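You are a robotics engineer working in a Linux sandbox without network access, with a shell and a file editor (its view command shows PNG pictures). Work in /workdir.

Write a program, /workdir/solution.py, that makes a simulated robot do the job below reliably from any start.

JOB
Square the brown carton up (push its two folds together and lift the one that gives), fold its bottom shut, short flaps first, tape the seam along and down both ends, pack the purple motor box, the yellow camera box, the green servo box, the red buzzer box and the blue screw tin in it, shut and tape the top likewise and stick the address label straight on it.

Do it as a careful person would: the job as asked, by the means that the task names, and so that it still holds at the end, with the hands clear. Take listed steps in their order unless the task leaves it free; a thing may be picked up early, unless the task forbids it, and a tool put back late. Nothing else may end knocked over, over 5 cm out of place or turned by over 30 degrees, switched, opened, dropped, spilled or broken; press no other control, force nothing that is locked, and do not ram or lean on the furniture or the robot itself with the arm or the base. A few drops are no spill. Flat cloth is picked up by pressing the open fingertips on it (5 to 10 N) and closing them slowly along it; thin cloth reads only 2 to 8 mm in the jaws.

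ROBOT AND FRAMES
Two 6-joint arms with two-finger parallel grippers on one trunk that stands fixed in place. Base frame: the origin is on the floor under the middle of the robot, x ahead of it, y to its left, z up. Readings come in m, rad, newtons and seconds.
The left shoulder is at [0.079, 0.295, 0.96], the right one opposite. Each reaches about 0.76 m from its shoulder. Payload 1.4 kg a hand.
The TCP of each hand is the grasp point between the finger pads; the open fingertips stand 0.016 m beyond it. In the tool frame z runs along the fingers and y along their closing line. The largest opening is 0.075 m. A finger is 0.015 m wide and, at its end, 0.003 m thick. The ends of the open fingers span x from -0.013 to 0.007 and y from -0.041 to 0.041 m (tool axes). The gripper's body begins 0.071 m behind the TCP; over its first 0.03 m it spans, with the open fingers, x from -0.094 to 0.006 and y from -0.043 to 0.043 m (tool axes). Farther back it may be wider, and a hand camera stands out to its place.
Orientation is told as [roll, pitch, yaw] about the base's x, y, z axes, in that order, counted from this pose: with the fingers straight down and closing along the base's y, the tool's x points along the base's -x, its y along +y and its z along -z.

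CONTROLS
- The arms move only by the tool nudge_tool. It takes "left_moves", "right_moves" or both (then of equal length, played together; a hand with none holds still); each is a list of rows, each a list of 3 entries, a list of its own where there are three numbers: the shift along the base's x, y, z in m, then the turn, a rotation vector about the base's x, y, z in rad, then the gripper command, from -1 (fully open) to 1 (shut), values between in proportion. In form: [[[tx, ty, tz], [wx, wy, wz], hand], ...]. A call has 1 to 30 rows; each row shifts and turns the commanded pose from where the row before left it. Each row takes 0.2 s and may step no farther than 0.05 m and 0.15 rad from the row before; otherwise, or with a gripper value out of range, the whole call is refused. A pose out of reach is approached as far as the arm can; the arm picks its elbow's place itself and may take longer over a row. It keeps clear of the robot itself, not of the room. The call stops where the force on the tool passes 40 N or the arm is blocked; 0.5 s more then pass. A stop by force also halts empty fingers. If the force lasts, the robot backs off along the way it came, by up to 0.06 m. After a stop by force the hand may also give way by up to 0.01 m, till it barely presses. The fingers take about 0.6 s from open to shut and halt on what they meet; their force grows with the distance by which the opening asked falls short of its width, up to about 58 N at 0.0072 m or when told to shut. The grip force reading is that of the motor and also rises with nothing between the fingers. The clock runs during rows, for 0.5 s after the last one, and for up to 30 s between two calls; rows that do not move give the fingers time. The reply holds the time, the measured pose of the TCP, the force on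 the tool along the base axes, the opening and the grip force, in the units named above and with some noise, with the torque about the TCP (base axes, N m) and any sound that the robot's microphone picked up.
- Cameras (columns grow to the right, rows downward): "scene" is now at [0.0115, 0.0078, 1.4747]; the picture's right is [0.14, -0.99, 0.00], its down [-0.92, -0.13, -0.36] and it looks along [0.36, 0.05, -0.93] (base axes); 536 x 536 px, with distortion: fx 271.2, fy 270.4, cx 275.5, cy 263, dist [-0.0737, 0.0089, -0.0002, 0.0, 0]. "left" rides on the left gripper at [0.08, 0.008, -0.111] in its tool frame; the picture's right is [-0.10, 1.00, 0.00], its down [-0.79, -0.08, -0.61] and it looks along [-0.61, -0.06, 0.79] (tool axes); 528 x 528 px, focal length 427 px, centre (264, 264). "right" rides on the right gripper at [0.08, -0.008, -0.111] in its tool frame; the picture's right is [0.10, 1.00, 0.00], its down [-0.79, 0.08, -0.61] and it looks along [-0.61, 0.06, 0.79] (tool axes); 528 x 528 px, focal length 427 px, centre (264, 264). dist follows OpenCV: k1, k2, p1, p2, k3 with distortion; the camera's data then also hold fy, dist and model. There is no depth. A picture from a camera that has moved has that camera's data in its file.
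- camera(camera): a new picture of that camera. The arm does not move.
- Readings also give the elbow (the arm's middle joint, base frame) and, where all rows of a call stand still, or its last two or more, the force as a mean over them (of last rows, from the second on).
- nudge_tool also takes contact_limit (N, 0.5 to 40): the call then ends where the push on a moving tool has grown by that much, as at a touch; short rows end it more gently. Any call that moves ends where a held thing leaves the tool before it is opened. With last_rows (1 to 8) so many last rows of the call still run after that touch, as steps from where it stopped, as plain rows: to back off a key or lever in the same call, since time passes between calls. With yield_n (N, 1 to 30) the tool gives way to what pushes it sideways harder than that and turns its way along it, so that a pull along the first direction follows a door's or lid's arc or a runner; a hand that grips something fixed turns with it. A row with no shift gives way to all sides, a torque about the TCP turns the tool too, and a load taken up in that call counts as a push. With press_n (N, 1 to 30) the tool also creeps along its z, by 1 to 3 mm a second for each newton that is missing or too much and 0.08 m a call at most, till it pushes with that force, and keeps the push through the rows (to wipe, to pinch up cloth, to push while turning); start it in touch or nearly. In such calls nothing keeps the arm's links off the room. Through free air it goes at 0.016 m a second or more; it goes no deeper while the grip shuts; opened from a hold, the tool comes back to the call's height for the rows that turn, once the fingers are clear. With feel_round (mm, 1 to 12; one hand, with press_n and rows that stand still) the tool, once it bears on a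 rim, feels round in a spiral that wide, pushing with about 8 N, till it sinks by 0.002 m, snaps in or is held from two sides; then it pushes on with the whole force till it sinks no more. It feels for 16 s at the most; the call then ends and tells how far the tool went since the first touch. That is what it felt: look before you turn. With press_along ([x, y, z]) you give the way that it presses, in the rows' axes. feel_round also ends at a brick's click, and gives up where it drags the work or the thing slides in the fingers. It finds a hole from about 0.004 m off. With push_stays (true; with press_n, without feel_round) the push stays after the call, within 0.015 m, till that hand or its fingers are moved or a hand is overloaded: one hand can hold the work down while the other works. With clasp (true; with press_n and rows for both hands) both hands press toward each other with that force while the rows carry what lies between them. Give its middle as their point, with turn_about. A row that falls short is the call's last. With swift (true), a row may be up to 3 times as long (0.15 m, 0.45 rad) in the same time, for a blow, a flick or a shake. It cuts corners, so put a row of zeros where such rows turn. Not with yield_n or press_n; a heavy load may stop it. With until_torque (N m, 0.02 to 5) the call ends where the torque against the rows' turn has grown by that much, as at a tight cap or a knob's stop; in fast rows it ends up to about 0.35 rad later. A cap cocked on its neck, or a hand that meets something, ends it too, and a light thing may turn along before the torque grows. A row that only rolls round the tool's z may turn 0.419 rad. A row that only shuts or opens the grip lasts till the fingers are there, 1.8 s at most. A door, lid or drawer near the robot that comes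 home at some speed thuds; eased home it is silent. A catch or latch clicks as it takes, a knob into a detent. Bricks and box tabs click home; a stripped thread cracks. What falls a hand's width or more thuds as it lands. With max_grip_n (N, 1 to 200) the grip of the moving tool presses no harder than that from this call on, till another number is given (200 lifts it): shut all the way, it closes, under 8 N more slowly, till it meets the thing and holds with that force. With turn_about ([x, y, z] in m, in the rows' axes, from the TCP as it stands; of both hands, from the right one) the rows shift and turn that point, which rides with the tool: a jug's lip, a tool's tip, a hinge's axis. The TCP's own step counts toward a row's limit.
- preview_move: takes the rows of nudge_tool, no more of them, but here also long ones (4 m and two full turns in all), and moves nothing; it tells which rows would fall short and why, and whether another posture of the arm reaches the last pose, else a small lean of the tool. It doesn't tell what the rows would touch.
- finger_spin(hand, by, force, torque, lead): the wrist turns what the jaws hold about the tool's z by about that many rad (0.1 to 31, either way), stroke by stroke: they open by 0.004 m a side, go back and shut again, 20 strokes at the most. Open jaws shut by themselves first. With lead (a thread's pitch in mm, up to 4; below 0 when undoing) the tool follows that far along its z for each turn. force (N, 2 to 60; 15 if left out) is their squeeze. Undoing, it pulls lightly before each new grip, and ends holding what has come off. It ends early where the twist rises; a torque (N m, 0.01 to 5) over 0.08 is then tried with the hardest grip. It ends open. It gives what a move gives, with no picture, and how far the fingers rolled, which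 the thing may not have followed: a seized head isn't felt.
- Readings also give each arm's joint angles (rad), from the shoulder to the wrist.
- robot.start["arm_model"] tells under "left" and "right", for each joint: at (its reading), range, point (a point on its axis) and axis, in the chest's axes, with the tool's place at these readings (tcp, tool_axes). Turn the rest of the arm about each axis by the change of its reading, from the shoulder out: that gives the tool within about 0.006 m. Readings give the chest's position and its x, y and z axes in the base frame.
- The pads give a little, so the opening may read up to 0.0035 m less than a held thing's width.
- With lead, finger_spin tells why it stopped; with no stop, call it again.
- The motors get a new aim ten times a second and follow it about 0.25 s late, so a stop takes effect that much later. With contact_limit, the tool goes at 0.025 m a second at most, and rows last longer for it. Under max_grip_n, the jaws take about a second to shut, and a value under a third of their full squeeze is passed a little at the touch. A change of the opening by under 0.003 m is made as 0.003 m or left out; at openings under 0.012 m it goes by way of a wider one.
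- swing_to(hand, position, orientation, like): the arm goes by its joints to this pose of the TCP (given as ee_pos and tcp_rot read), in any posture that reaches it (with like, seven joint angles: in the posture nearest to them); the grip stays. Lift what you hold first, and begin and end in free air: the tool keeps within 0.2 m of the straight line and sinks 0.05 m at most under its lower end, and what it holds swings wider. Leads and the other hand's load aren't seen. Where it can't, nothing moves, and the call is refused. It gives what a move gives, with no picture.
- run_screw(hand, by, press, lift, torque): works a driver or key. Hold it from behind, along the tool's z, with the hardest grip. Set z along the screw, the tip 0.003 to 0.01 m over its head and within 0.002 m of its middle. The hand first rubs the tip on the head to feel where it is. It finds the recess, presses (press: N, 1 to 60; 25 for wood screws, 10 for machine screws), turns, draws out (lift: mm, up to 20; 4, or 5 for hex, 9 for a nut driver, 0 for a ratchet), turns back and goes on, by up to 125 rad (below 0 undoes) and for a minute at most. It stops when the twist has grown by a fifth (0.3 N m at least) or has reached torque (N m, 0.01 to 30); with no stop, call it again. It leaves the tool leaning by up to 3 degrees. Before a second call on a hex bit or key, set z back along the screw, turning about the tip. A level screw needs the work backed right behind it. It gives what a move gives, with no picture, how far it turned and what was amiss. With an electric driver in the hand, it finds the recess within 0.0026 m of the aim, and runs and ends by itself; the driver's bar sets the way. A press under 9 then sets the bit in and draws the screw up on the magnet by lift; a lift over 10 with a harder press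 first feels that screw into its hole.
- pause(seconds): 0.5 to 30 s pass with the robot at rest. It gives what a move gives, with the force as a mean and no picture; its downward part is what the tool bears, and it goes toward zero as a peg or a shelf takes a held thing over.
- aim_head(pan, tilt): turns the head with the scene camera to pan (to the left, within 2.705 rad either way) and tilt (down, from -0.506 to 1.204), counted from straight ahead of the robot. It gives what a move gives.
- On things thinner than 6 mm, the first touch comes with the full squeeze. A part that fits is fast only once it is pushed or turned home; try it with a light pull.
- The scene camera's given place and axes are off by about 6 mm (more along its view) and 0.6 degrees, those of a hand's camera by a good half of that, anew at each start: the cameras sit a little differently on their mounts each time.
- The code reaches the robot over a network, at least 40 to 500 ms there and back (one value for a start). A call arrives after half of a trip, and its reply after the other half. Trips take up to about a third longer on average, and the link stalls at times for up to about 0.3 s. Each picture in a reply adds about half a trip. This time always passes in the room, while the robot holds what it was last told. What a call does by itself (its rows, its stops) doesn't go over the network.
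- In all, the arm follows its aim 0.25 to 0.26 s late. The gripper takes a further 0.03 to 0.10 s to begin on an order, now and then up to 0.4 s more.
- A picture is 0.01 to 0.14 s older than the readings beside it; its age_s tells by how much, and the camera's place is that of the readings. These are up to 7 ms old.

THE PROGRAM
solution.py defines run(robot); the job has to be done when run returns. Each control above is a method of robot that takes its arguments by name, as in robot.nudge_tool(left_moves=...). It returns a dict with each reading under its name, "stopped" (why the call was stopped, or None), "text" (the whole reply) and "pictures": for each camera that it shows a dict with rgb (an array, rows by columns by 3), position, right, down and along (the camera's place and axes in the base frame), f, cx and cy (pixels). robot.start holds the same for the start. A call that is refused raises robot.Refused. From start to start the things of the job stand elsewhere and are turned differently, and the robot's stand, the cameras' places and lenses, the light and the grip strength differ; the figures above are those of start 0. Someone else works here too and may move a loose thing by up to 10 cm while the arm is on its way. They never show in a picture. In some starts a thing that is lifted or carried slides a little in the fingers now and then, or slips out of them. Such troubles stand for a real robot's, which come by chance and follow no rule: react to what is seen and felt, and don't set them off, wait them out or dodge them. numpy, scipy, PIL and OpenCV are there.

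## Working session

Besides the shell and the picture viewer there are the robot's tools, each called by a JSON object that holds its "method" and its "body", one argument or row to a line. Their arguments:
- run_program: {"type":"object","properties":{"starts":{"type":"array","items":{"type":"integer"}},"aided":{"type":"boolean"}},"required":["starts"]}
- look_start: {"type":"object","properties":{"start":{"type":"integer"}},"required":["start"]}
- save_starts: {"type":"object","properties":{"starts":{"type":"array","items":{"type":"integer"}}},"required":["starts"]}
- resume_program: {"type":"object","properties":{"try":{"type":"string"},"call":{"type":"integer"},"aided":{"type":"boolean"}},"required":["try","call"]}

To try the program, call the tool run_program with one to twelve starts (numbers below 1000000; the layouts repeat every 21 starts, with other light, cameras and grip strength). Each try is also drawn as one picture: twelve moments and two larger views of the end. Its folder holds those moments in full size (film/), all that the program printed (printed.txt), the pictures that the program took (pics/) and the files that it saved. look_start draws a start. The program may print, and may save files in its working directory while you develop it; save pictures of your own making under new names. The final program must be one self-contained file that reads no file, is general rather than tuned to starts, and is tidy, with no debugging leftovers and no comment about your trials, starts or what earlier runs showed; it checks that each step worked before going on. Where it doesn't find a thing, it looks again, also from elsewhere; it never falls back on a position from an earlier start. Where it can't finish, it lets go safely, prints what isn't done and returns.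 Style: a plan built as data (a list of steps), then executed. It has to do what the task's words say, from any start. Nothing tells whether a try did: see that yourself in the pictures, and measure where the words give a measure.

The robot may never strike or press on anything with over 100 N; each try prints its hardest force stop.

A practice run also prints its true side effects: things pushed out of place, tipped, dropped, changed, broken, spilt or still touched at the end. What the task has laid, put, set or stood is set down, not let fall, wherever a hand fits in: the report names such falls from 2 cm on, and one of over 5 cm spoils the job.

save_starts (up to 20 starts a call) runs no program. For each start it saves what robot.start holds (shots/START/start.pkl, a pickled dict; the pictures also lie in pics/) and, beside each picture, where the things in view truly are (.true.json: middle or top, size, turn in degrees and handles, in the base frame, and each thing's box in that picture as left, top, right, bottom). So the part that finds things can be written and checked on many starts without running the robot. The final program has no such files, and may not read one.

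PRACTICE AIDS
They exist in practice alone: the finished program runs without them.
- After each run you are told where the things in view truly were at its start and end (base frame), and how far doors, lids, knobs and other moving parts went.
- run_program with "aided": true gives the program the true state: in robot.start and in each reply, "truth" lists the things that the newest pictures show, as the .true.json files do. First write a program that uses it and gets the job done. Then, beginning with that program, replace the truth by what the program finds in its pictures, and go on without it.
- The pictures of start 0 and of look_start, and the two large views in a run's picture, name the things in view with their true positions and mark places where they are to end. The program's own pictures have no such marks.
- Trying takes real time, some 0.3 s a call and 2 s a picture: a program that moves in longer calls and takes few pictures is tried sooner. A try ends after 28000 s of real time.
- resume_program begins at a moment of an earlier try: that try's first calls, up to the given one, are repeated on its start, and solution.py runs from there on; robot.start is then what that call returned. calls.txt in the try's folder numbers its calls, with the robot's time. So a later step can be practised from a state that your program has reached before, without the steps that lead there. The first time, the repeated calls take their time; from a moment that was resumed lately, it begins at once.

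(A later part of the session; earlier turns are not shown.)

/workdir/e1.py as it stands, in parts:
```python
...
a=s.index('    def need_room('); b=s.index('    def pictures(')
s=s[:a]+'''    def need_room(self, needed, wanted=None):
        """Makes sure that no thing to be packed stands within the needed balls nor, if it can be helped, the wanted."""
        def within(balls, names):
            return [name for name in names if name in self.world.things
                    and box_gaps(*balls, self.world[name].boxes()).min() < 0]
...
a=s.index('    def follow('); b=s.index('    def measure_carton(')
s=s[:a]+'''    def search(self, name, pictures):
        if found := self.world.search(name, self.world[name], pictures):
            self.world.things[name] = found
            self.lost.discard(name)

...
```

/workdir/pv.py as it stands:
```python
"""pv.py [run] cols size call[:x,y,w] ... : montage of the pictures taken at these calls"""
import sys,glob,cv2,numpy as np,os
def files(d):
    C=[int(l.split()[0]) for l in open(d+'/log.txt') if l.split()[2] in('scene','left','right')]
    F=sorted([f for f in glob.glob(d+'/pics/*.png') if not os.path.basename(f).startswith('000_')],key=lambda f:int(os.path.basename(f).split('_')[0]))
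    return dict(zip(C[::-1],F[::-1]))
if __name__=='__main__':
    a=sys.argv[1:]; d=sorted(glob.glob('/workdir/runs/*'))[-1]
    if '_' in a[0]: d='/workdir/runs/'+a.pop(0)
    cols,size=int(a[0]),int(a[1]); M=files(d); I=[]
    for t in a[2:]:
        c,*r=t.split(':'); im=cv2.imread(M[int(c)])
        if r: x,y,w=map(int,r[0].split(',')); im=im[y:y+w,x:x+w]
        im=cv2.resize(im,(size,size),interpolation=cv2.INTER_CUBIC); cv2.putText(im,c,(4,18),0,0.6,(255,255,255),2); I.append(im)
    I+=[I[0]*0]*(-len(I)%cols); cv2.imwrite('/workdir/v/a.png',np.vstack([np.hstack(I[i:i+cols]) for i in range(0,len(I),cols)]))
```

{"method": "run_program", "body": {
  "starts": [4,11,13,14],
  "aided": true
}}

```text
start 4: the program ran to its end; ended at 341 s after 181 calls; force stops 1, the hardest at 44 N; side effects: none; picture: runs/094_start4/film.png
truly, at the start (base frame, m): brown carton middle [0.453, 0.122, 0.742], turned -90.0 degrees; purple motor box middle [0.457, 0.342, 0.764], turned 11.0 degrees; brown carton inside top [0.414, 0.122, 0.818], turned -90.0 degrees; yellow camera box middle [0.638, -0.199, 0.758], turned -35.0 degrees; green servo box middle [0.503, -0.2, 0.757], turned -158.0 degrees; red buzzer box middle [0.374, 0.324, 0.753], turned 97.0 degrees; blue screw tin middle [0.631, -0.108, 0.756], turned -2.0 degrees; address label middle [0.608, 0.371, 0.815], turned -114.0 degrees; brown carton left bottom flap middle [0.373, 0.157, 0.748], turned to 0.0 degrees (shut 90.0, open 0.0); brown carton front bottom flap middle [0.37, 0.122, 0.742], turned to 0.0 degrees (shut 90.0, open 0.0); brown carton left wall middle [0.453, 0.157, 0.748], turned to 2.0 degrees (shut 90.0, open 0.0); brown carton left top flap middle [0.533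, 0.158, 0.748], turned to 0.0 degrees (shut 90.0, open 0.0); red tape gun middle [0.534, -0.318, 0.769], turned 3.0 degrees; brown carton front top flap middle [0.537, 0.122, 0.742], turned to 0.0 degrees (shut 90.0, open 0.0); brown carton back bottom flap middle [0.37, -0.028, 0.751], turned to 0.0 degrees (shut 90.0, open 0.0); brown carton back wall middle [0.454, -0.028, 0.751], turned to 178.0 degrees (shut 90.0, open 0.0)
truly, at the end (base frame, m): brown carton middle [0.417, 0.066, 0.746], turned -66.0 degrees; purple motor box middle [0.457, 0.342, 0.764], turned 11.0 degrees; brown carton inside top [0.375, 0.049, 0.82], turned -66.0 degrees; yellow camera box middle [0.638, -0.199, 0.758], turned -35.0 degrees; green servo box middle [0.444, -0.258, 0.757], turned -84.0 degrees; red buzzer box middle [0.374, 0.329, 0.753], turned 99.0 degrees; blue screw tin middle [0.653, -0.124, 0.756], turned -3.0 degrees; address label middle [0.608, 0.371, 0.815], turned -114.0 degrees; red tape gun middle [0.534, -0.318, 0.769], turned 3.0 degrees; label feeder middle [0.632, 0.36, 0.777], turned -114.0 degrees; brown carton right bottom flap middle [0.421, -0.136, 0.748], turned to 1.3 degrees (shut 90.0, open 0.0); brown carton back bottom flap middle [0.403, -0.106, 0.754], turned to -1.3 degrees (shut 90.0, open 0.0); brown carton left top flap middle [0.475, 0.131, 0.758], turned to 0.1 degrees (shut 90.0, open 0.0); brown carton left wall middle [0.402, 0.098, 0.752], turned to 2.0 degrees (shut 90.0, open 0.0)
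truly, parts that move: brown carton left bottom flap turns from 90 (shut) to 0 (open) degrees: 0 at the start, -0.2 to 0.8 on the way, 0.8 at the end; brown carton front bottom flap turns from 90 (shut) to 0 (open) degrees: 0 at the start, -1.6 to 1.9 on the way, 1.4 at the end; brown carton left wall turns from 90 (shut) to 0 (open) degrees: 2 at the start, 2 to 5.3 on the way, 2 at the end; brown carton left top flap turns from 90 (shut) to 0 (open) degrees: 0 at the start, -0.1 to 0.1 on the way, 0.1 at the end; brown carton front top flap turns from 90 (shut) to 0 (open) degrees: 0 at the start, 0 to 0.6 on the way, 0.2 at the end; brown carton back bottom flap turns from 90 (shut) to 0 (open) degrees: 0 at the start, -5.6 to 1.2 on the way, -1.3 at the end; brown carton back wall turns from 90 (shut) to 0 (open) degrees: 178 at the start, 174.7 to 178 on the way, 178 at the end; brown carton right wall turns from 90 (shut) to 0 (open) degrees: 2 at the start, 2 to 2 on the way, 2 at the end
, 0.122] 90 BW178 LW2
   see 42 mine 0.456,0.118,90 sk2 fl[0 0 0 0] | true [0.453, 0.122] 90 LW2
   see 64 mine 0.448,0.139,96 sk2 fl[0 0 0 0] | true [0.446, 0.143] 96 LW2
   see 94 mine 0.472,0.087,371 sk53 fl[0 0 0 0] | true [0.434, 0.2] 101 LW2 FB1
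   T 94 no room because of the blue screw tin ['square_up:1687', 'push_carton:1668', 'need_room:1257']
   see 110 mine 0.470,0.088,372 sk54 fl[0 0 0 0] | true [0.434, 0.2] 101 LW2 FB1
   ! 117 ['push_carton:1672', 'follow:539'] stopped in row 2 (left hand): the force on the tool passed its limit a 
   T 117 a move was stopped in row 2 (left hand): the force on the tool passed  ['push_carton:1672', 'follow:539', 'go:532']
square the carton up: a move was stopped in row 2 (left hand): the force on the tool passed its limit at 44 N (the readings are from after the stop); the commanded pose is now the measured one
   see 120 mine 0.454,0.130,373 sk55 fl[0 0 0 0] | true [0.436, 0.174] 102 LW2
   T 122 the brown carton is not where it was ['square_up:1687', 'push_carton:1672', 'confirm:1370']
square the carton up: the brown carton is not where it was
   see 125 mine 0.465,0.067,373 sk56 fl[0 0 0 0] | true [0.436, 0.174] 102 LW2
   see 136 mine 0.448,0.069,372 sk58 fl[0 0 0 0] | true [0.425, 0.18] 102 LW2
   see 155 mine 0.501,0.001,384 sk49 fl[0 0 0 0] | true [0.42, 0.069] 113 LW2
   T 155 no room because of the green servo box ['square_up:1687', 'push_carton:1670']
   T 171 the carton is not as expected ['square_up:1679', 'g:2784', 'see_carton:1408']
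square the carton up: the carton is not as expected
   see 171 mine 0.509,0.003,385 sk46 fl[0 0 0 0] | true [0.417, 0.066] 114 LW2 RB1 BB-1
   T 173 the brown carton is not where it was ['square_up:1687', 'push_carton:1672', 'confirm:1370']
square the carton up: the brown carton is not where it was
   see 176 mine 0.512,0.004,385 sk45 fl[0 0 0 0] | true [0.417, 0.066] 114 LW2 RB1 BB-1
   T 178 the brown carton is not where it was ['square_up:1687', 'push_carton:1672', 'confirm:1370']
square the carton up: the brown carton is not where it was
   T 181 the carton is not as expected ['square_up:1679', 'g:2784', 'see_carton:1408']
square the carton up: the carton is not as expected
   T 181 the carton is not as expected ['square_up:1679', 'g:2784', 'see_carton:1408']
square the carton up: the carton is not as expected
[1] c181 341s cpu34 square the carton up: mine 0.512,0.003,385 sk45 fl[0 0 0 0] | true [0.417, 0.066] 114 LW2 RB1 BB-1
FAILED the carton is not as expected

start 11: the program ran to its end; ended at 1454 s after 757 calls; force stops 0; side effects: none; picture: runs/094_start11/film.png
truly, at the start (base frame, m): brown carton middle [0.464, 0.065, 0.742], turned -65.0 degrees; purple motor box middle [0.383, 0.351, 0.764], turned 180.0 degrees; brown carton inside top [0.428, 0.049, 0.818], turned -65.0 degrees; yellow camera box middle [0.503, -0.279, 0.758], turned -7.0 degrees; green servo box middle [0.447, -0.27, 0.757], turned 87.0 degrees; red buzzer box middle [0.544, 0.289, 0.753], turned -61.0 degrees; blue screw tin middle [0.701, -0.176, 0.756], turned -2.0 degrees; address label middle [0.652, 0.253, 0.815], turned -111.0 degrees; brown carton left bottom flap middle [0.377, 0.064, 0.748], turned to 0.0 degrees (shut 90.0, open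 0.0); brown carton back bottom flap middle [0.451, -0.106, 0.751], turned to 0.0 degrees (shut 90.0, open 0.0); brown carton front bottom flap middle [0.388, 0.03, 0.742], turned to 0.0 degrees (shut 90.0, open 0.0); brown carton left wall middle [0.45, 0.097, 0.748], turned to 2.0 degrees (shut 90.0, open 0.0); brown carton back wall middle [0.527, -0.071, 0.751], turned to 178.0 degrees (shut 90.0, open 0.0); brown carton left top flap middle [0.522, 0.131, 0.748], turned to 0.0 degrees (shut 90.0, open 0.0); brown carton front top flap middle [0.54, 0.101, 0.742], turned to 0.0 degrees (shut 90.0, open 0.0); brown carton back top flap middle [0.603, -0.036, 0.751], turned to 0.0 degrees (shut 90.0, open 0.0)
truly, at the end (base frame, m): brown carton middle [0.437, -0.052, 0.787], turned 156.0 degrees; address label middle [0.486, 0.048, 0.835], turned -113.0 degrees; red tape gun middle [0.597, -0.419, 0.769], turned 0.0 degrees; brown carton right top flap middle [0.4, 0.048, 0.829], turned to 90.0 degrees (shut 90.0, open 0.0); brown carton right wall middle [0.365, 0.064, 0.787], turned to 89.8 degrees (shut 90.0, open 0.0); brown carton back top flap middle [0.482, 0.054, 0.833], turned to 90.3 degrees (shut 90.0, open 0.0)
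truly, parts that move: brown carton left bottom flap turns from 90 (shut) to 0 (open) degrees: 0 at the start, -0.2 to 172 on the way, 89.7 at the end; brown carton back bottom flap turns from 90 (shut) to 0 (open) degrees: 0 at the start, -12.4 to 90.4 on the way, 90 at the end; brown carton front bottom flap turns from 90 (shut) to 0 (open) degrees: 0 at the start, -1.5 to 90.4 on the way, 90 at the end; brown carton left wall turns from 90 (shut) to 0 (open) degrees: 2 at the start, 2 to 92.9 on the way, 89.8 at the end; brown carton back wall turns from 90 (shut) to 0 (open) degrees: 178 at the start, 45 to 178 on the way, 90.2 at the end; brown carton left top flap turns from 90 (shut) to 0 (open) degrees: 0 at the start, -65.2 to 136.5 on the way, 90 at the end; brown carton front top flap turns from 90 (shut) to 0 (open) degrees: 0 at the start, -0.2 to 90.3 on the way, 90 at the end; brown carton back top flap turns from 90 (shut) to 0 (open) degrees: 0 at the start, 0 to 90.3 on the way, 90.3 at the end
fl[  2 -27  -1 -33] | true 0.446,0.023,0.787,-88 up1.00 BT1 LT-32 RT-30 BW93 RW87 LW87 FB90
   see 567 mine 0.440,0.022,91 sk87 fl[  2 -27  -1 -32] | true 0.446,0.023,0.787,-89 up1.00 RT-30 LT-32 RW87 LW87
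   see 588 mine 0.440,0.022,90 sk87 fl[ 1 89  0 83] | true 0.446,0.023,0.787,-89 up1.00 RT83 LT83 RW87 LW87
[17] c588 1161s cpu2 fold the top's short f: mine 0.440,0.022,90 sk87 fl[ 1 89  0 83] | true 0.446,0.023,0.787,-89 up1.00 RT83 LT83 RW87 LW87
   see 588 mine 0.440,0.022,90 sk87 fl[ 1 88  0 82] | true 0.446,0.023,0.787,-89 up1.00 RT83 LT83 RW87 LW87
   see 599 mine 0.480,-0.000,155 sk87 fl[ 0 84  0 81] | true 0.487,0.001,0.788,-23 up1.00 
[18] c599 1185s cpu1 turn the carton for ta: mine 0.480,-0.000,155 sk87 fl[ 0 84  0 81] | true 0.487,0.001,0.788,-23 up1.00 
   see 599 mine 0.480,-0.000,155 sk87 fl[ 0 82  0 81] | true 0.487,0.001,0.788,-23 up1.00 
   see 617 mine 0.481,-0.000,156 sk89 fl[44 80 42 84] | true [0.456, -0.069] 335 FT46
[19] c617 1213s cpu2 fold the top's long fl: mine 0.481,-0.000,156 sk89 fl[44 80 42 84] | true [0.456, -0.069] 335 FT46
   see 617 mine 0.481,-0.000,156 sk89 fl[44 78 43 84] | true [0.456, -0.069] 335 FT46
   ! 647 ['tape_seam:2532', 'run_tape:2483']  ['rip']
   ! 649 ['tape_seam:2532', 'run_tape:2485']  ['rip']
   ! 660 ['tape_seam:2532', 'run_tape:2496']  ['rip']
   ! 662 ['tape_seam:2532', 'run_tape:2500']  ['rip']
   ! 663 ['tape_seam:2532', 'run_tape:2500']  ['rip']
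   ! 664 ['tape_seam:2532', 'run_tape:2500']  ['rip']
   ! 665 ['tape_seam:2532', 'run_tape:2500']  ['rip']
   ! 666 ['tape_seam:2532', 'run_tape:2500']  ['rip']
   ! 667 ['tape_seam:2532', 'run_tape:2500']  ['rip']
   ! 668 ['tape_seam:2532', 'run_tape:2500']  ['rip']
   ! 680 ['tape_seam:2532', 'run_tape:2514']  ['rip']
   ! 682 ['tape_seam:2532', 'run_tape:2516']  ['rip']
   ! 684 ['tape_seam:2532', 'run_tape:2518']  ['rip, snap']
   see 700 mine 0.471,0.007,156 sk89 fl[85 77 85 79] | true 0.478,0.009,0.787,-24 up1.00 RT90 RW90
[20] c700 1358s cpu5 tape the top: mine 0.471,0.007,156 sk89 fl[90 90 90 90] | true 0.478,0.009,0.787,-24 up1.00 RT90 RW90
[21] c737 1425s cpu1 stick the label on: mine 0.461,0.017,156 sk89 fl[90 90 90 90] | true 0.468,0.019,0.788,-24 up1.00 RT90 BT90 RW90
[22] c757 1454s cpu1 put the tape gun back: mine 0.461,0.017,156 sk89 fl[90 90 90 90] | true 0.468,0.019,0.788,-24 up1.00 RT90 BT90 RW90
[23] c757 1454s cpu0 take the hands clear: mine 0.461,0.017,156 sk89 fl[90 90 90 90] | true 0.468,0.019,0.788,-24 up1.00 RT90 BT90 RW90

start 13: the program ran to its end; ended at 1210 s after 747 calls; force stops 4, the hardest at 43 N; side effects: none; picture: runs/094_start13/film.png
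truly, at the start (base frame, m): brown carton middle [0.447, 0.064, 0.742], turned -1.0 degrees; purple motor box middle [0.41, 0.235, 0.764], turned -100.0 degrees; brown carton inside top [0.446, 0.024, 0.818], turned -1.0 degrees; yellow camera box middle [0.556, -0.156, 0.758], turned -144.0 degrees; green servo box middle [0.37, -0.131, 0.757], turned 28.0 degrees; red buzzer box middle [0.351, 0.365, 0.753], turned 135.0 degrees; blue screw tin middle [0.474, -0.138, 0.756], turned 6.0 degrees; address label middle [0.512, 0.328, 0.815], turned -98.0 degrees; brown carton left top flap middle [0.414, 0.144, 0.748], turned to 0.0 degrees (shut 90.0, open 0.0); brown carton front top flap middle [0.449, 0.147, 0.742], turned to 0.0 degrees (shut 90.0, open 0.0); brown carton left wall middle [0.412, 0.064, 0.748], turned to 2.0 degrees (shut 90.0, open 0.0); label feeder middle [0.538, 0.325, 0.777], turned -98.0 degrees; red tape gun middle [0.517, -0.306, 0.769], turned 1.0 degrees; brown carton left bottom flap middle [0.41, -0.015, 0.748], turned to 0.0 degrees (shut 90.0, open 0.0); brown carton back top flap middle [0.599, 0.144, 0.751], turned to 0.0 degrees (shut 90.0, open 0.0); brown carton front bottom flap middle [0.445, -0.02, 0.742], turned to 0.0 degrees (shut 90.0, open 0.0)
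truly, at the end (base frame, m): brown carton middle [0.419, -0.086, 0.787], turned 157.0 degrees; purple motor box middle [0.44, -0.043, 0.767], turned -111.0 degrees; brown carton inside top [0.448, -0.015, 0.748], turned 157.0 degrees; yellow camera box middle [0.472, 0.007, 0.762], turned -22.0 degrees; red buzzer box middle [0.514, -0.038, 0.76], turned 69.0 degrees; address label middle [0.512, 0.328, 0.815], turned -98.0 degrees; red tape gun middle [0.471, -0.367, 0.769], turned 72.0 degrees; label feeder middle [0.538, 0.325, 0.777], turned -98.0 degrees; brown carton front top flap middle [0.42, -0.081, 0.871], turned to 7.2 degrees (shut 90.0, open 0.0); brown carton back top flap middle [0.476, 0.056, 0.871], turned to 1.4 degrees (shut 90.0, open 0.0)
truly, parts that move: brown carton left top flap turns from 90 (shut) to 0 (open) degrees: 0 at the start, -66.7 to 136.5 on the way, 82.5 at the end; brown carton front top flap turns from 90 (shut) to 0 (open) degrees: 0 at the start, -1 to 18.4 on the way, 7.2 at the end; brown carton left wall turns from 90 (shut) to 0 (open) degrees: 2 at the start, 2 to 135 on the way, 89.1 at the end; brown carton left bottom flap turns from 90 (shut) to 0 (open) degrees: 0 at the start, 0 to 172 on the way, 89.7 at the end; brown carton back top flap turns from 90 (shut) to 0 (open) degrees: 0 at the start, 0 to 9.9 on the way, 1.4 at the end; brown carton front bottom flap turns from 90 (shut) to 0 (open) degrees: 0 at the start, -0.3 to 90.4 on the way, 90 at the end; brown carton back wall turns from 90 (shut) to 0 (open) degrees: 178 at the start, 45 to 178 on the way, 90.9 at the end; brown carton right top flap turns from 90 (shut) to 0 (open) degrees: -0 at the start, -65.9 to 128.3 on the way, 77.4 at the end
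flaps:1912', 'sweep_flap_pair:1890'] stopped in row 3 (right hand): the force on the tool passed its limit  
   T 698 a move was stopped in row 3 (right hand): the force on the tool passed ['fold_long_flaps:1912', 'sweep_flap_pair:1890', 'go:532']
fold the top's long flaps: a move was stopped in row 3 (right hand): the force on the tool passed its limit at 40 N (the readings are from after the stop); the commanded pose is now the measured one
   see 703 mine 0.450,-0.002,157 sk89 fl[ 1 75  7 81] | true 0.446,-0.002,0.788,-22 up1.00 FT7 BT1 RT77
   ! 713 ['fold_long_flaps:1912', 'sweep_flap_pair:1890'] stopped in row 3 (right hand): the force on the tool passed its limit  
   T 713 a move was stopped in row 3 (right hand): the force on the tool passed ['fold_long_flaps:1912', 'sweep_flap_pair:1890', 'go:532']
fold the top's long flaps: a move was stopped in row 3 (right hand): the force on the tool passed its limit at 43 N (the readings are from after the stop); the commanded pose is now the measured one
   see 718 mine 0.452,-0.007,157 sk89 fl[ 1 75  7 80] | true 0.448,-0.007,0.788,-22 up1.00 FT7 BT1 RT77
   ! 728 ['fold_long_flaps:1912', 'sweep_flap_pair:1890'] stopped in row 3 (right hand): the force on the tool passed its limit  
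   T 728 a move was stopped in row 3 (right hand): the force on the tool passed ['fold_long_flaps:1912', 'sweep_flap_pair:1890', 'go:532']
fold the top's long flaps: a move was stopped in row 3 (right hand): the force on the tool passed its limit at 43 N (the readings are from after the stop); the commanded pose is now the measured one
   see 733 mine 0.452,-0.010,157 sk89 fl[ 1 75  7 81] | true 0.448,-0.011,0.788,-22 up1.00 FT7 BT1
   ! 743 ['fold_long_flaps:1912', 'sweep_flap_pair:1890'] stopped in row 3 (right hand): the force on the tool passed its limit  
   T 743 a move was stopped in row 3 (right hand): the force on the tool passed ['fold_long_flaps:1912', 'sweep_flap_pair:1890', 'go:532']
fold the top's long flaps: a move was stopped in row 3 (right hand): the force on the tool passed its limit at 43 N (the readings are from after the stop); the commanded pose is now the measured one
[19] c747 1210s cpu4 fold the top's long fl: mine 0.452,-0.010,157 sk89 fl[ 1 75  7 81] | true 0.447,-0.010,0.787,-22 up1.00 BT1 FT7 RT77 LT82 BW91 RW89 BB90 FB90
FAILED a move was stopped in row 3 (right hand): the force on the tool passed its limit at 43 N (the readings are from after the stop); the commanded pose is now the measured one

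start 14: the program ran to its end; ended at 1232 s after 748 calls; force stops 0; side effects: none; picture: runs/094_start14/film.png
truly, at the start (base frame, m): brown carton middle [0.522, 0.197, 0.742], turned -89.0 degrees; purple motor box middle [0.363, 0.324, 0.764], turned 102.0 degrees; brown carton inside top [0.483, 0.196, 0.818], turned -89.0 degrees; yellow camera box middle [0.425, -0.132, 0.758], turned -61.0 degrees; green servo box middle [0.352, -0.12, 0.757], turned -99.0 degrees; red buzzer box middle [0.39, 0.408, 0.753], turned 59.0 degrees; blue screw tin middle [0.587, -0.126, 0.756], turned 89.0 degrees; address label middle [0.509, 0.421, 0.815], turned -120.0 degrees; brown carton back bottom flap middle [0.442, 0.045, 0.751], turned to 0.0 degrees (shut 90.0, open 0.0); brown carton right bottom flap middle [0.447, 0.01, 0.744], turned to -0.0 degrees (shut 90.0, open 0.0); brown carton left bottom flap middle [0.442, 0.23, 0.748], turned to 0.0 degrees (shut 90.0, open 0.0); brown carton front bottom flap middle [0.439, 0.194, 0.742], turned to 0.0 degrees (shut 90.0, open 0.0); brown carton back wall middle [0.526, 0.047, 0.751], turned to 178.0 degrees (shut 90.0, open 0.0); brown carton left wall middle [0.521, 0.232, 0.748], turned to 2.0 degrees (shut 90.0, open 0.0); label feeder middle [0.532, 0.408, 0.777], turned -120.0 degrees; red tape gun middle [0.485, -0.253, 0.769], turned 0.0 degrees
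truly, at the end (base frame, m): brown carton middle [0.356, -0.037, 0.787], turned 154.0 degrees; address label middle [0.383, 0.001, 0.836], turned -116.0 degrees; label feeder middle [0.532, 0.408, 0.777], turned -120.0 degrees; red tape gun middle [0.487, -0.253, 0.769], turned 0.0 degrees; brown carton right top flap middle [0.324, 0.065, 0.829], turned to 89.8 degrees (shut 90.0, open 0.0); brown carton back top flap middle [0.407, 0.067, 0.833], turned to 90.1 degrees (shut 90.0, open 0.0); brown carton right wall middle [0.29, 0.082, 0.787], turned to 89.7 degrees (shut 90.0, open 0.0)
truly, parts that move: brown carton back bottom flap turns from 90 (shut) to 0 (open) degrees: 0 at the start, -11.2 to 90.4 on the way, 90 at the end; brown carton right bottom flap turns from 90 (shut) to 0 (open) degrees: -0 at the start, -0 to 172 on the way, 89.7 at the end; brown carton left bottom flap turns from 90 (shut) to 0 (open) degrees: 0 at the start, -0.8 to 172 on the way, 89.7 at the end; brown carton front bottom flap turns from 90 (shut) to 0 (open) degrees: 0 at the start, -1.9 to 90.4 on the way, 90 at the end; brown carton back wall turns from 90 (shut) to 0 (open) degrees: 178 at the start, 45.1 to 178 on the way, 90.3 at the end; brown carton left wall turns from 90 (shut) to 0 (open) degrees: 2 at the start, 2 to 134.9 on the way, 89.7 at the end; brown carton left top flap turns from 90 (shut) to 0 (open) degrees: 0 at the start, -63.5 to 136.5 on the way, 90 at the end; brown carton front top flap turns from 90 (shut) to 0 (open) degrees: 0 at the start, -1.8 to 90.3 on the way, 90.1 at the end
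0.051,0.787,-86 up1.00 RT-31 LT-30 FT-1 BT1 RW87 RB90
   see 561 mine 0.443,0.050,93 sk87 fl[ 0 87 -1 82] | true 0.436,0.049,0.788,-86 up1.00 RT83 FT-1 RW87 RB90
[17] c561 953s cpu2 fold the top's short f: mine 0.443,0.050,93 sk87 fl[ 0 87 -1 82] | true 0.436,0.049,0.788,-86 up1.00 RT83 FT-1 RW87 RB90
   see 561 mine 0.443,0.050,93 sk87 fl[ 0 85 -1 81] | true 0.436,0.049,0.788,-86 up1.00 RT83 FT-1 RW87 RB90
   see 572 mine 0.457,0.002,156 sk87 fl[ 0 82 -1 80] | true 0.450,0.002,0.788,-23 up1.00 FT-1 RT83
[18] c572 974s cpu1 turn the carton for ta: mine 0.457,0.002,156 sk87 fl[ 0 82 -1 80] | true 0.450,0.002,0.788,-23 up1.00 FT-1 RT83
   see 572 mine 0.457,0.002,156 sk87 fl[ 0 81 -1 80] | true 0.450,0.002,0.788,-23 up1.00 FT-1 RT83
   see 590 mine 0.457,0.002,156 sk89 fl[43 78 41 84] | true 0.450,0.001,0.788,-24 up1.00 FT44 BT46 RT87
   see 608 mine 0.457,0.002,156 sk89 fl[46 76 45 84] | true 0.450,0.001,0.788,-24 up1.00 FT47 BT49 RT87
[19] c608 1021s cpu3 fold the top's long fl: mine 0.457,0.002,156 sk89 fl[46 76 45 84] | true 0.450,0.001,0.788,-24 up1.00 FT47 BT49 RT87
   see 608 mine 0.457,0.002,156 sk89 fl[46 75 45 84] | true 0.450,0.001,0.788,-24 up1.00 FT47 BT49 RT87
   ! 638 ['tape_seam:2532', 'run_tape:2483']  ['rip']
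   ! 640 ['tape_seam:2532', 'run_tape:2485']  ['rip']
   ! 650 ['tape_seam:2532', 'run_tape:2494']  ['rip']
   ! 653 ['tape_seam:2532', 'run_tape:2500']  ['rip']
   ! 654 ['tape_seam:2532', 'run_tape:2500']  ['rip']
   ! 655 ['tape_seam:2532', 'run_tape:2500']  ['rip']
   ! 656 ['tape_seam:2532', 'run_tape:2500']  ['rip']
   ! 657 ['tape_seam:2532', 'run_tape:2500']  ['rip']
   ! 658 ['tape_seam:2532', 'run_tape:2500']  ['rip']
   ! 659 ['tape_seam:2532', 'run_tape:2500']  ['rip']
   ! 671 ['tape_seam:2532', 'run_tape:2514']  ['rip']
   ! 673 ['tape_seam:2532', 'run_tape:2516']  ['rip']
   ! 675 ['tape_seam:2532', 'run_tape:2518']  ['rip, snap']
   see 691 mine 0.452,0.006,156 sk89 fl[82 74 85 78] | true [0.413, -0.065] 336 RT90
[20] c691 1144s cpu4 tape the top: mine 0.452,0.006,156 sk89 fl[90 90 90 90] | true [0.413, -0.065] 336 RT90
[21] c728 1205s cpu3 stick the label on: mine 0.399,0.032,334 sk89 fl[90 90 90 90] | true 0.390,0.033,0.788,-26 up1.00 RT90 BT90 RW90
[22] c748 1232s cpu1 put the tape gun back: mine 0.399,0.032,334 sk89 fl[90 90 90 90] | true 0.390,0.033,0.788,-26 up1.00 RT90 BT90 RW90
[23] c748 1232s cpu0 take the hands clear: mine 0.399,0.032,334 sk89 fl[90 90 90 90] | true 0.390,0.033,0.788,-26 up1.00 RT90 BT90 RW90
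```

```bash
cd /workdir; cp -r src src_0420; ls runs/094_start11/film | tail -4; python - <<'EOF'
import pv,cv2,numpy as np
I=[]
for r,cs in(('094_start11',(700,737)),('094_start14',(691,728))):
    M=pv.files('/workdir/runs/'+r)
    for c in cs: im=cv2.imread(M[c])[130:310,170:350]; I.append(cv2.resize(im,(450,450),interpolation=cv2.INTER_CUBIC))
cv2.imwrite('v/a.png',np.hstack(I))
EOF
grep -v "'rip\|   see" runs/094_start11/printed.txt | cut -c1-150; grep -v "'rip\|   see" runs/094_start14/printed.txt | cut -c1-110
```

```text
08_1241s.png
09_1344s.png
10_1429s.png
11_1454s.png
[0] c50 129s cpu12 find the things and ca: mine 0.459,0.065,115 sk2 fl[0 0 0 0] | true [0.464, 0.065] 115 BW178 LW2
[1] c107 264s cpu5 square the carton up: mine 0.443,0.091,127 sk93 fl[0 0 0 0] | true [0.447, 0.093] 127 BW88 LW92
[2] c118 296s cpu2 stand it bottom up: mine 0.424,0.022,103 sk93 fl[ 1 -1  1  2] | true 0.429,0.023,0.861,102 up-1.00 RW87 LW87
[3] c129 317s cpu2 slide it in front of t: mine 0.460,0.029,91 sk93 fl[-1  0  2  2] | true 0.466,0.030,0.861,90 up-1.00 RW87 LW87
   ! 173 ['fold_bottom_short_flaps:1868', 'crease_short_flap:1853'] stopped in row 2 (right hand): the held thing left the tool; the comma 
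[4] c179 390s cpu3 fold the bottom's shor: mine 0.458,0.027,91 sk92 fl[ -1 100  -2  95] | true 0.464,0.028,0.861,90 up-1.00 RW87 LW87 LB94 FB-1 RB96
[5] c197 418s cpu1 lay the tape gun ready: mine 0.458,0.027,91 sk92 fl[ -1 100  -2  95] | true 0.464,0.028,0.862,90 up-1.00 RW87 LB94 FB-1
[6] c210 446s cpu1 turn the carton for ta: mine 0.484,-0.006,157 sk92 fl[-1 94 -1 94] | true 0.489,-0.005,0.862,156 up-1.00 BW93 LW87 LB94
[7] c228 474s cpu2 fold the bottom's long: mine 0.486,-0.006,156 sk92 fl[46 94 46 93] | true 0.491,-0.006,0.862,155 up-1.00 BW92 LW88 FB47 LB94 BB48
   ! 285 ['tape_seam:2532', 'run_tape:2510']  ['row 4 (row 4: the arm would meet the other arm; short by 0.006 m and 0.017 rad)']
   T 285 a move was cut short, out of reach ['run_tape:2510', 'go:2407', 'go:512']
tape the bottom: a move was cut short, out of reach
   ! 286 ['let_go_safely:2660']  ['row 3 (row 3: the arm would meet the other arm; short by 0.009 m and 0.0 rad)']
   ! 287 ['let_go_safely:2660']  ['row 1 (row 1: the arm would meet the other arm; short by 0.01 m and 0.0 rad)']
   ! 289 ['lay_gun:2308', 'travel:1270']  ['snap']
   ! 307 ['tape_seam:2531', 'take_gun:2300'] stopped in row 6 (right hand): the held thing left the tool; the comma 
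   T 307 the tape gun slipped out of the fingers ['take_gun:2301', 'measure_grip:2255', 'check_gun:2250']
tape the bottom: the tape gun slipped out of the fingers
[8] c393 769s cpu11 tape the bottom: mine 0.467,0.008,157 sk92 fl[90 90 90 90] | true 0.472,0.009,0.862,156 up-1.00 BW93 LW87 LB94 BB90 FB90
[9] c412 806s cpu1 turn the carton over: mine 0.456,0.016,158 sk90 fl[2 0 1 2] | true 0.464,0.017,0.787,-21 up1.00 BT2 FT2 BW93 RW87
[10] c423 830s cpu2 turn it for packing: mine 0.442,0.026,92 sk88 fl[ 2  0 -1  4] | true 0.448,0.027,0.787,-87 up1.00 LT1 RW87 LW87
[11] c437 860s cpu2 bend the top's short f: mine 0.440,0.022,91 sk87 fl[  2 -27  -1 -32] | true 0.446,0.023,0.787,-89 up1.00 RT-30 LT-32 RW87 LW87
[12] c462 911s cpu2 pack the blue screw ti: mine 0.440,0.022,91 sk87 fl[  2 -27  -1 -32] | true 0.446,0.023,0.787,-88 up1.00 RT-30 LT-32 BT1 BW93 RW87
[13] c483 949s cpu2 pack the red buzzer bo: mine 0.440,0.022,91 sk87 fl[  2 -27  -1 -32] | true 0.446,0.023,0.787,-88 up1.00 LT-32 BT1 RT-30 BW93 RW87
[14] c504 988s cpu2 pack the green servo b: mine 0.440,0.022,91 sk87 fl[  2 -27  -1 -32] | true 0.446,0.023,0.787,-88 up1.00 BT1 RT-30 LT-32 BW93 RW87
   ! 514 ['pack:2195', 'pick:2050'] stopped in row 4 (right hand): the held thing left the tool; the comma 
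   T 514 a move was stopped in row 4 (right hand): the held thing left the tool ['pack:2195', 'pick:2050', 'go:512']
   T 514 the yellow camera box slipped out of the fingers ['pack:2195', 'pick:2049', 'carrying:2063']
pack the yellow camera box: the yellow camera box slipped out of the fingers
[15] c538 1055s cpu3 pack the yellow camera: mine 0.440,0.022,91 sk87 fl[  2 -27  -1 -32] | true 0.446,0.024,0.787,-88 up1.00 BT1 LT-32 RT-30 BW93 RW8
   T 543 the purple motor box is not where it was ['pack:2195', 'pick:2038', 'confirm:1370']
pack the purple motor box: the purple motor box is not where it was
[16] c565 1100s cpu3 pack the purple motor : mine 0.440,0.022,91 sk87 fl[  2 -27  -1 -33] | true 0.446,0.023,0.787,-88 up1.00 BT1 LT-32 RT-30 BW93 RW8
[17] c588 1161s cpu2 fold the top's short f: mine 0.440,0.022,90 sk87 fl[ 1 89  0 83] | true 0.446,0.023,0.787,-89 up1.00 RT83 LT83 RW87 LW87
[18] c599 1185s cpu1 turn the carton for ta: mine 0.480,-0.000,155 sk87 fl[ 0 84  0 81] | true 0.487,0.001,0.788,-23 up1.00 
[19] c617 1213s cpu2 fold the top's long fl: mine 0.481,-0.000,156 sk89 fl[44 80 42 84] | true [0.456, -0.069] 335 FT46
[20] c700 1358s cpu5 tape the top: mine 0.471,0.007,156 sk89 fl[90 90 90 90] | true 0.478,0.009,0.787,-24 up1.00 RT90 RW90
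[21] c737 1425s cpu1 stick the label on: mine 0.461,0.017,156 sk89 fl[90 90 90 90] | true 0.468,0.019,0.788,-24 up1.00 RT90 BT90 RW90
[22] c757 1454s cpu1 put the tape gun back: mine 0.461,0.017,156 sk89 fl[90 90 90 90] | true 0.468,0.019,0.788,-24 up1.00 RT90 BT90 RW90
[23] c757 1454s cpu0 take the hands clear: mine 0.461,0.017,156 sk89 fl[90 90 90 90] | true 0.468,0.019,0.788,-24 up1.00 RT90 BT90 RW90
[0] c44 112s cpu13 find the things and ca: mine 0.531,0.197,92 sk2 fl[0 0 0 0] | true [0.522, 0.197] 91 BW178 
   T 74 no room because of the yellow camera box and the blue screw tin ['square_up:1687', 'push_carton:1668',
   T 106 no room because of the purple motor box ['square_up:1687', 'push_carton:1670']
[1] c166 318s cpu9 square the carton up: mine 0.541,0.114,104 sk92 fl[0 0 0 0] | true [0.531, 0.112] 104 BW88 
   T 166 no room because of the green servo box ['stand_up:1740', 'tip_over:1717', 'need_room:1257']
[2] c193 373s cpu4 stand it bottom up: mine 0.427,0.036,90 sk96 fl[0 0 1 1] | true 0.417,0.036,0.861,89 up-1.0
[3] c204 389s cpu2 slide it in front of t: mine 0.453,0.029,88 sk94 fl[ 0 -1  2  1] | true 0.444,0.030,0.861,8
   ! 223 ['fold_bottom_short_flaps:1868', 'crease_short_flap:1853'] stopped in row 3 (left hand): the held thi
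   ! 248 ['fold_bottom_short_flaps:1868', 'crease_short_flap:1853'] stopped in row 2 (right hand): the held th
[4] c254 451s cpu3 fold the bottom's shor: mine 0.454,0.028,87 sk93 fl[-3 90  0 90] | true 0.446,0.028,0.861,8
[5] c272 474s cpu1 lay the tape gun ready: mine 0.454,0.028,87 sk93 fl[-3 90  0 90] | true 0.446,0.028,0.861,8
[6] c285 499s cpu1 turn the carton for ta: mine 0.459,-0.001,157 sk92 fl[-2 90 -1 91] | true 0.451,-0.003,0.86
[7] c303 522s cpu2 fold the bottom's long: mine 0.459,-0.006,156 sk92 fl[46 91 44 91] | true 0.450,-0.007,0.86
[8] c386 646s cpu6 tape the bottom: mine 0.462,-0.006,157 sk92 fl[90 90 90 90] | true 0.452,-0.009,0.862,156 u
[9] c405 677s cpu2 turn the carton over: mine 0.450,-0.000,156 sk89 fl[1 2 2 0] | true 0.445,-0.001,0.788,-23 
[10] c416 699s cpu2 turn it for packing: mine 0.447,0.024,92 sk88 fl[ 3  0 -1  3] | true 0.438,0.024,0.787,-88
[11] c429 720s cpu2 bend the top's short f: mine 0.443,0.021,92 sk87 fl[  2 -29  -1 -27] | true 0.434,0.020,0.
[12] c454 764s cpu2 pack the blue screw ti: mine 0.443,0.021,92 sk87 fl[  2 -29  -1 -27] | true 0.435,0.024,0.
[13] c475 798s cpu2 pack the red buzzer bo: mine 0.443,0.024,92 sk87 fl[  2 -29  -1 -26] | true 0.434,0.024,0.
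[14] c496 831s cpu2 pack the green servo b: mine 0.443,0.024,92 sk87 fl[  2 -29  -1 -26] | true 0.436,0.024,0.
[15] c517 866s cpu2 pack the yellow camera: mine 0.444,0.024,92 sk87 fl[  2 -29  -2 -26] | true 0.433,0.051,0.
[16] c538 898s cpu2 pack the purple motor : mine 0.443,0.052,93 sk88 fl[  2 -29  -2 -27] | true 0.434,0.051,0.
[17] c561 953s cpu2 fold the top's short f: mine 0.443,0.050,93 sk87 fl[ 0 87 -1 82] | true 0.436,0.049,0.788,
[18] c572 974s cpu1 turn the carton for ta: mine 0.457,0.002,156 sk87 fl[ 0 82 -1 80] | true 0.450,0.002,0.788
[19] c608 1021s cpu3 fold the top's long fl: mine 0.457,0.002,156 sk89 fl[46 76 45 84] | true 0.450,0.001,0.78
[20] c691 1144s cpu4 tape the top: mine 0.452,0.006,156 sk89 fl[90 90 90 90] | true [0.413, -0.065] 336 RT90
[21] c728 1205s cpu3 stick the label on: mine 0.399,0.032,334 sk89 fl[90 90 90 90] | true 0.390,0.033,0.788,-2
[22] c748 1232s cpu1 put the tape gun back: mine 0.399,0.032,334 sk89 fl[90 90 90 90] | true 0.390,0.033,0.788
[23] c748 1232s cpu0 take the hands clear: mine 0.399,0.032,334 sk89 fl[90 90 90 90] | true 0.390,0.033,0.788,
```

View /workdir/v/a.png

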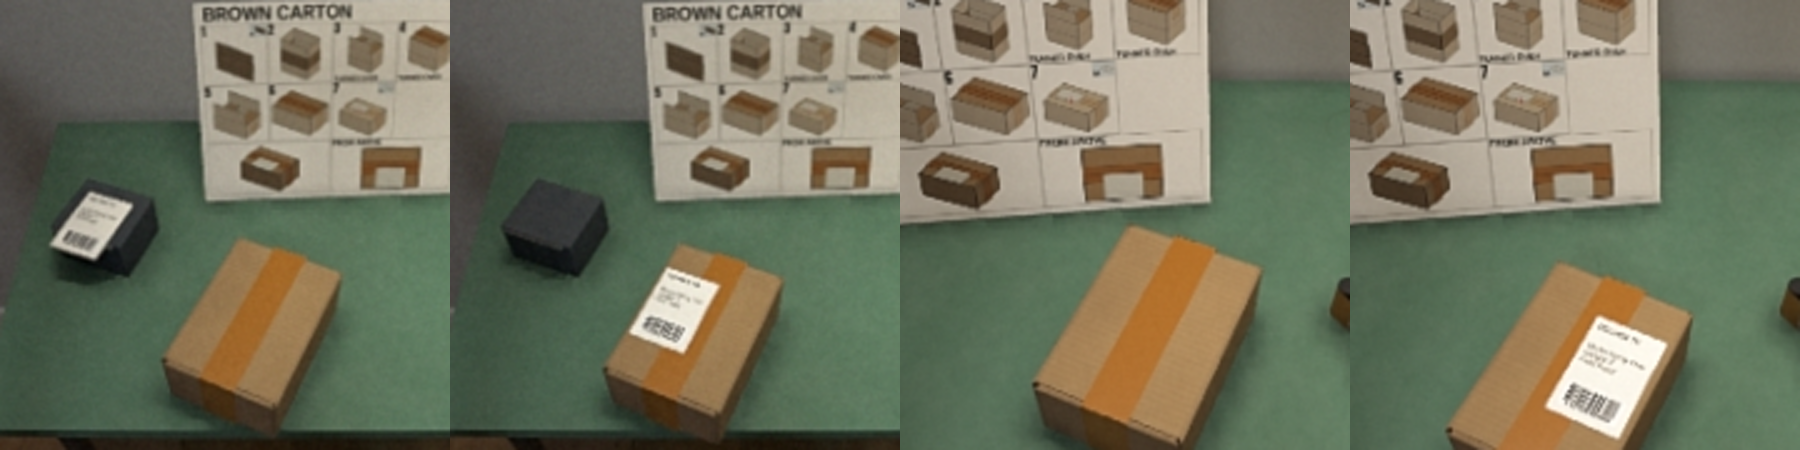

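```bash
cd /workdir && python - <<'EOF'
import cv2
im=cv2.imread('runs/094_start14/film.png'); print(im.shape); h=im.shape[0]; cv2.imwrite('v/a.png',im[int(h*0.55):])
EOF
sed -n 692,728p runs/094_start14/log.txt | cut -c1-110 | sed 's/stick_label:[0-9]*\///'; sed -n 719,735p runs/094_start11/log.txt | cut -c1-110 | sed 's/stick_label:[0-9]*\///'
```

```text
(1000, 1280, 3)
692 1148 15 lay_label:2588/travel:1270 lF[0 0 3] o32.0 431.5,474.1,74.2  
693 0 left lay_label:2589/confirm:1363   
694 0 scene lay_label:2589/confirm:1363   
695 1150 1 lay_label:2590/follow:539 lF[ 1 -2  2] o32.0 427.0,479.1,74.7  
696 1151 3 lay_label:2590/follow:539 lF[-2 -2  2] o32.0 441.9,463.4,76.0  
697 1152 3 lay_label:2590/follow:539 lF[-1  1  2] o32.0 457.5,455.6,76.9  
698 1153 2 lay_label:2590/follow:539 lF[-2 -1  3] o32.0 468.3,449.9,75.7  
699 1154 2 lay_label:2590/follow:539 lF[-3 -2  3] o32.0 477.4,444.9,74.8  
700 1156 4 lay_label:2591 lF[-2  1  3] o0.1 479.4,444.5,81.0  
701 1156 2 lay_label:2592/follow:539 lF[ 2  3 -3] o0.1 478.0,447.6,84.8  
702 1158 3 lay_label:2592/follow:539 lF[ 2  0 -4] o0.1 470.6,451.6,102.2  
703 1159 4 lay_label:2592/follow:539 lF[ 2  1 -4] o0.1 456.8,457.7,127.1  
704 1161 4 lay_label:2592/follow:539 lF[ 1 -1 -2] o0.1 445.6,465.2,154.1  
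705 1162 6 lay_label:2592/follow:539 lF[ 1  0 -3] o0.1 435.6,470.9,195.4  
706 1169 28 lay_label:2597/travel:1270 lF[ 2 -1  0] o0.1 418.1,-14.3,185.7  
707 1170 3 lay_label:2599/follow:539 lF[0 0 3] o0.1 417.6,-13.7,167.4  
708 1171 1 lay_label:2599/follow:539 lF[-2  3  2] o0.1 418.8,-16.3,161.2  
709 1172 2 lay_label:2599/follow:539 lF[1 0 3] o0.1 420.2,-16.4,150.5  
710 1174 3 lay_label:2599/follow:539 lF[1 0 2] o0.1 411.9,-14.0,134.7  
711 1174 2 lay_label:2599/follow:539 lF[1 0 3] o0.1 406.9,-11.4,120.5  
712 1175 2 lay_label:2599/follow:539 lF[2 0 2] o0.1 404.9,-10.7,111.1  
713 1176 2 lay_label:2599/follow:539 lF[0 1 4] o0.1 403.8,-10.3,104.5  
714 1180 16 lay_label:2600/travel:1270 rF[-8 -3 -1] o0.0 469.5,-40.4,128.0  
715 1181 3 lay_label:2601 rF[0 0 2] o0.0 469.7,-40.5,108.1  
716 1183 4 lay_label:2603/press:543 rF[ 0 -1  5] o0.0 469.8,-40.3,95.6  
717 1185 7 lay_label:2603/press:543 rF[ 8 -1  8] o0.0 457.5,-31.3,95.9  
718 1186 4 lay_label:2604 lF[ 1 -1 -2] o14.1 404.4,-9.9,105.4  
719 1187 2 lay_label:2605/follow:539 lF[ 2 -1 -4] o14.1 396.9,-8.7,111.2  
720 1188 2 lay_label:2605/follow:539 lF[ 3 -1 -4] o14.1 388.1,-3.1,108.9  
721 1189 2 lay_label:2605/follow:539 lF[ 2  0 -5] o14.1 380.0,0.3,111.7  
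722 1190 2 lay_label:2605/follow:539 lF[ 2  0 -4] o14.1 365.7,6.2,113.7  
723 1192 5 lay_label:2605/follow:539 lF[ 4 -1 -4] o14.1 350.6,11.5,152.2  
724 1197 22 park:1292/travel:1270 lF[ 0 -1 -3] o14.1 339.2,424.8,293.0  
725 1200 12 lay_label:2607/press:543 rF[ 7 -1  8] o0.0 399.3,-3.0,96.3  
726 1201 2 lay_label:2608 rF[ 1  1 -2] o0.0 397.0,-2.6,132.0  
727 1205 16 park:1292/travel:1270 rF[ 4 -1  2] o0.0 344.8,-418.3,297.7  
728 0 scene look:1341   
719 1389 3 lay_label:2599/follow:539 lF[ 1 -1  3] o0.1 458.2,48.3,136.1  
720 1391 3 lay_label:2599/follow:539 lF[1 1 4] o0.1 453.4,50.5,119.9  
721 1392 2 lay_label:2599/follow:539 lF[ 2 -1  3] o0.1 450.8,51.6,110.0  
722 1393 1 lay_label:2599/follow:539 lF[-1  0  4] o0.1 450.3,51.7,104.8  
723 1397 18 lay_label:2600/travel:1270 rF[-10  -2   0] o0.0 519.3,19.2,129.0  
724 1399 3 lay_label:2601 rF[2 2 2] o0.0 515.5,17.7,106.9  
725 1400 5 lay_label:2603/press:543 rF[-9 -4  6] o0.0 513.5,18.3,96.9  
726 1403 7 lay_label:2603/press:543 rF[2 0 8] o0.0 488.7,33.2,96.9  
727 1404 4 lay_label:2604 lF[-1  0  1] o14.1 450.4,52.4,105.4  
728 1406 2 lay_label:2605/follow:539 lF[ 2 -1 -3] o14.1 442.7,55.7,109.1  
729 1407 2 lay_label:2605/follow:539 lF[ 3 -1 -5] o14.1 434.6,59.2,109.4  
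730 1408 2 lay_label:2605/follow:539 lF[ 3  0 -4] o14.1 425.4,62.0,111.1  
731 1410 2 lay_label:2605/follow:539 lF[ 2  0 -3] o14.1 412.2,66.5,117.5  
732 1411 5 lay_label:2605/follow:539 lF[ 3 -1 -4] o14.1 396.7,75.3,153.7  
733 1416 20 park:1292/travel:1270 lF[ 0  0 -3] o14.1 342.5,419.7,293.7  
734 1419 10 lay_label:2607/press:543 rF[ 7 -1  8] o0.0 450.7,56.0,97.6  
735 1420 2 lay_label:2608 rF[ 2  0 -3] o0.0 444.3,54.7,135.6  
```

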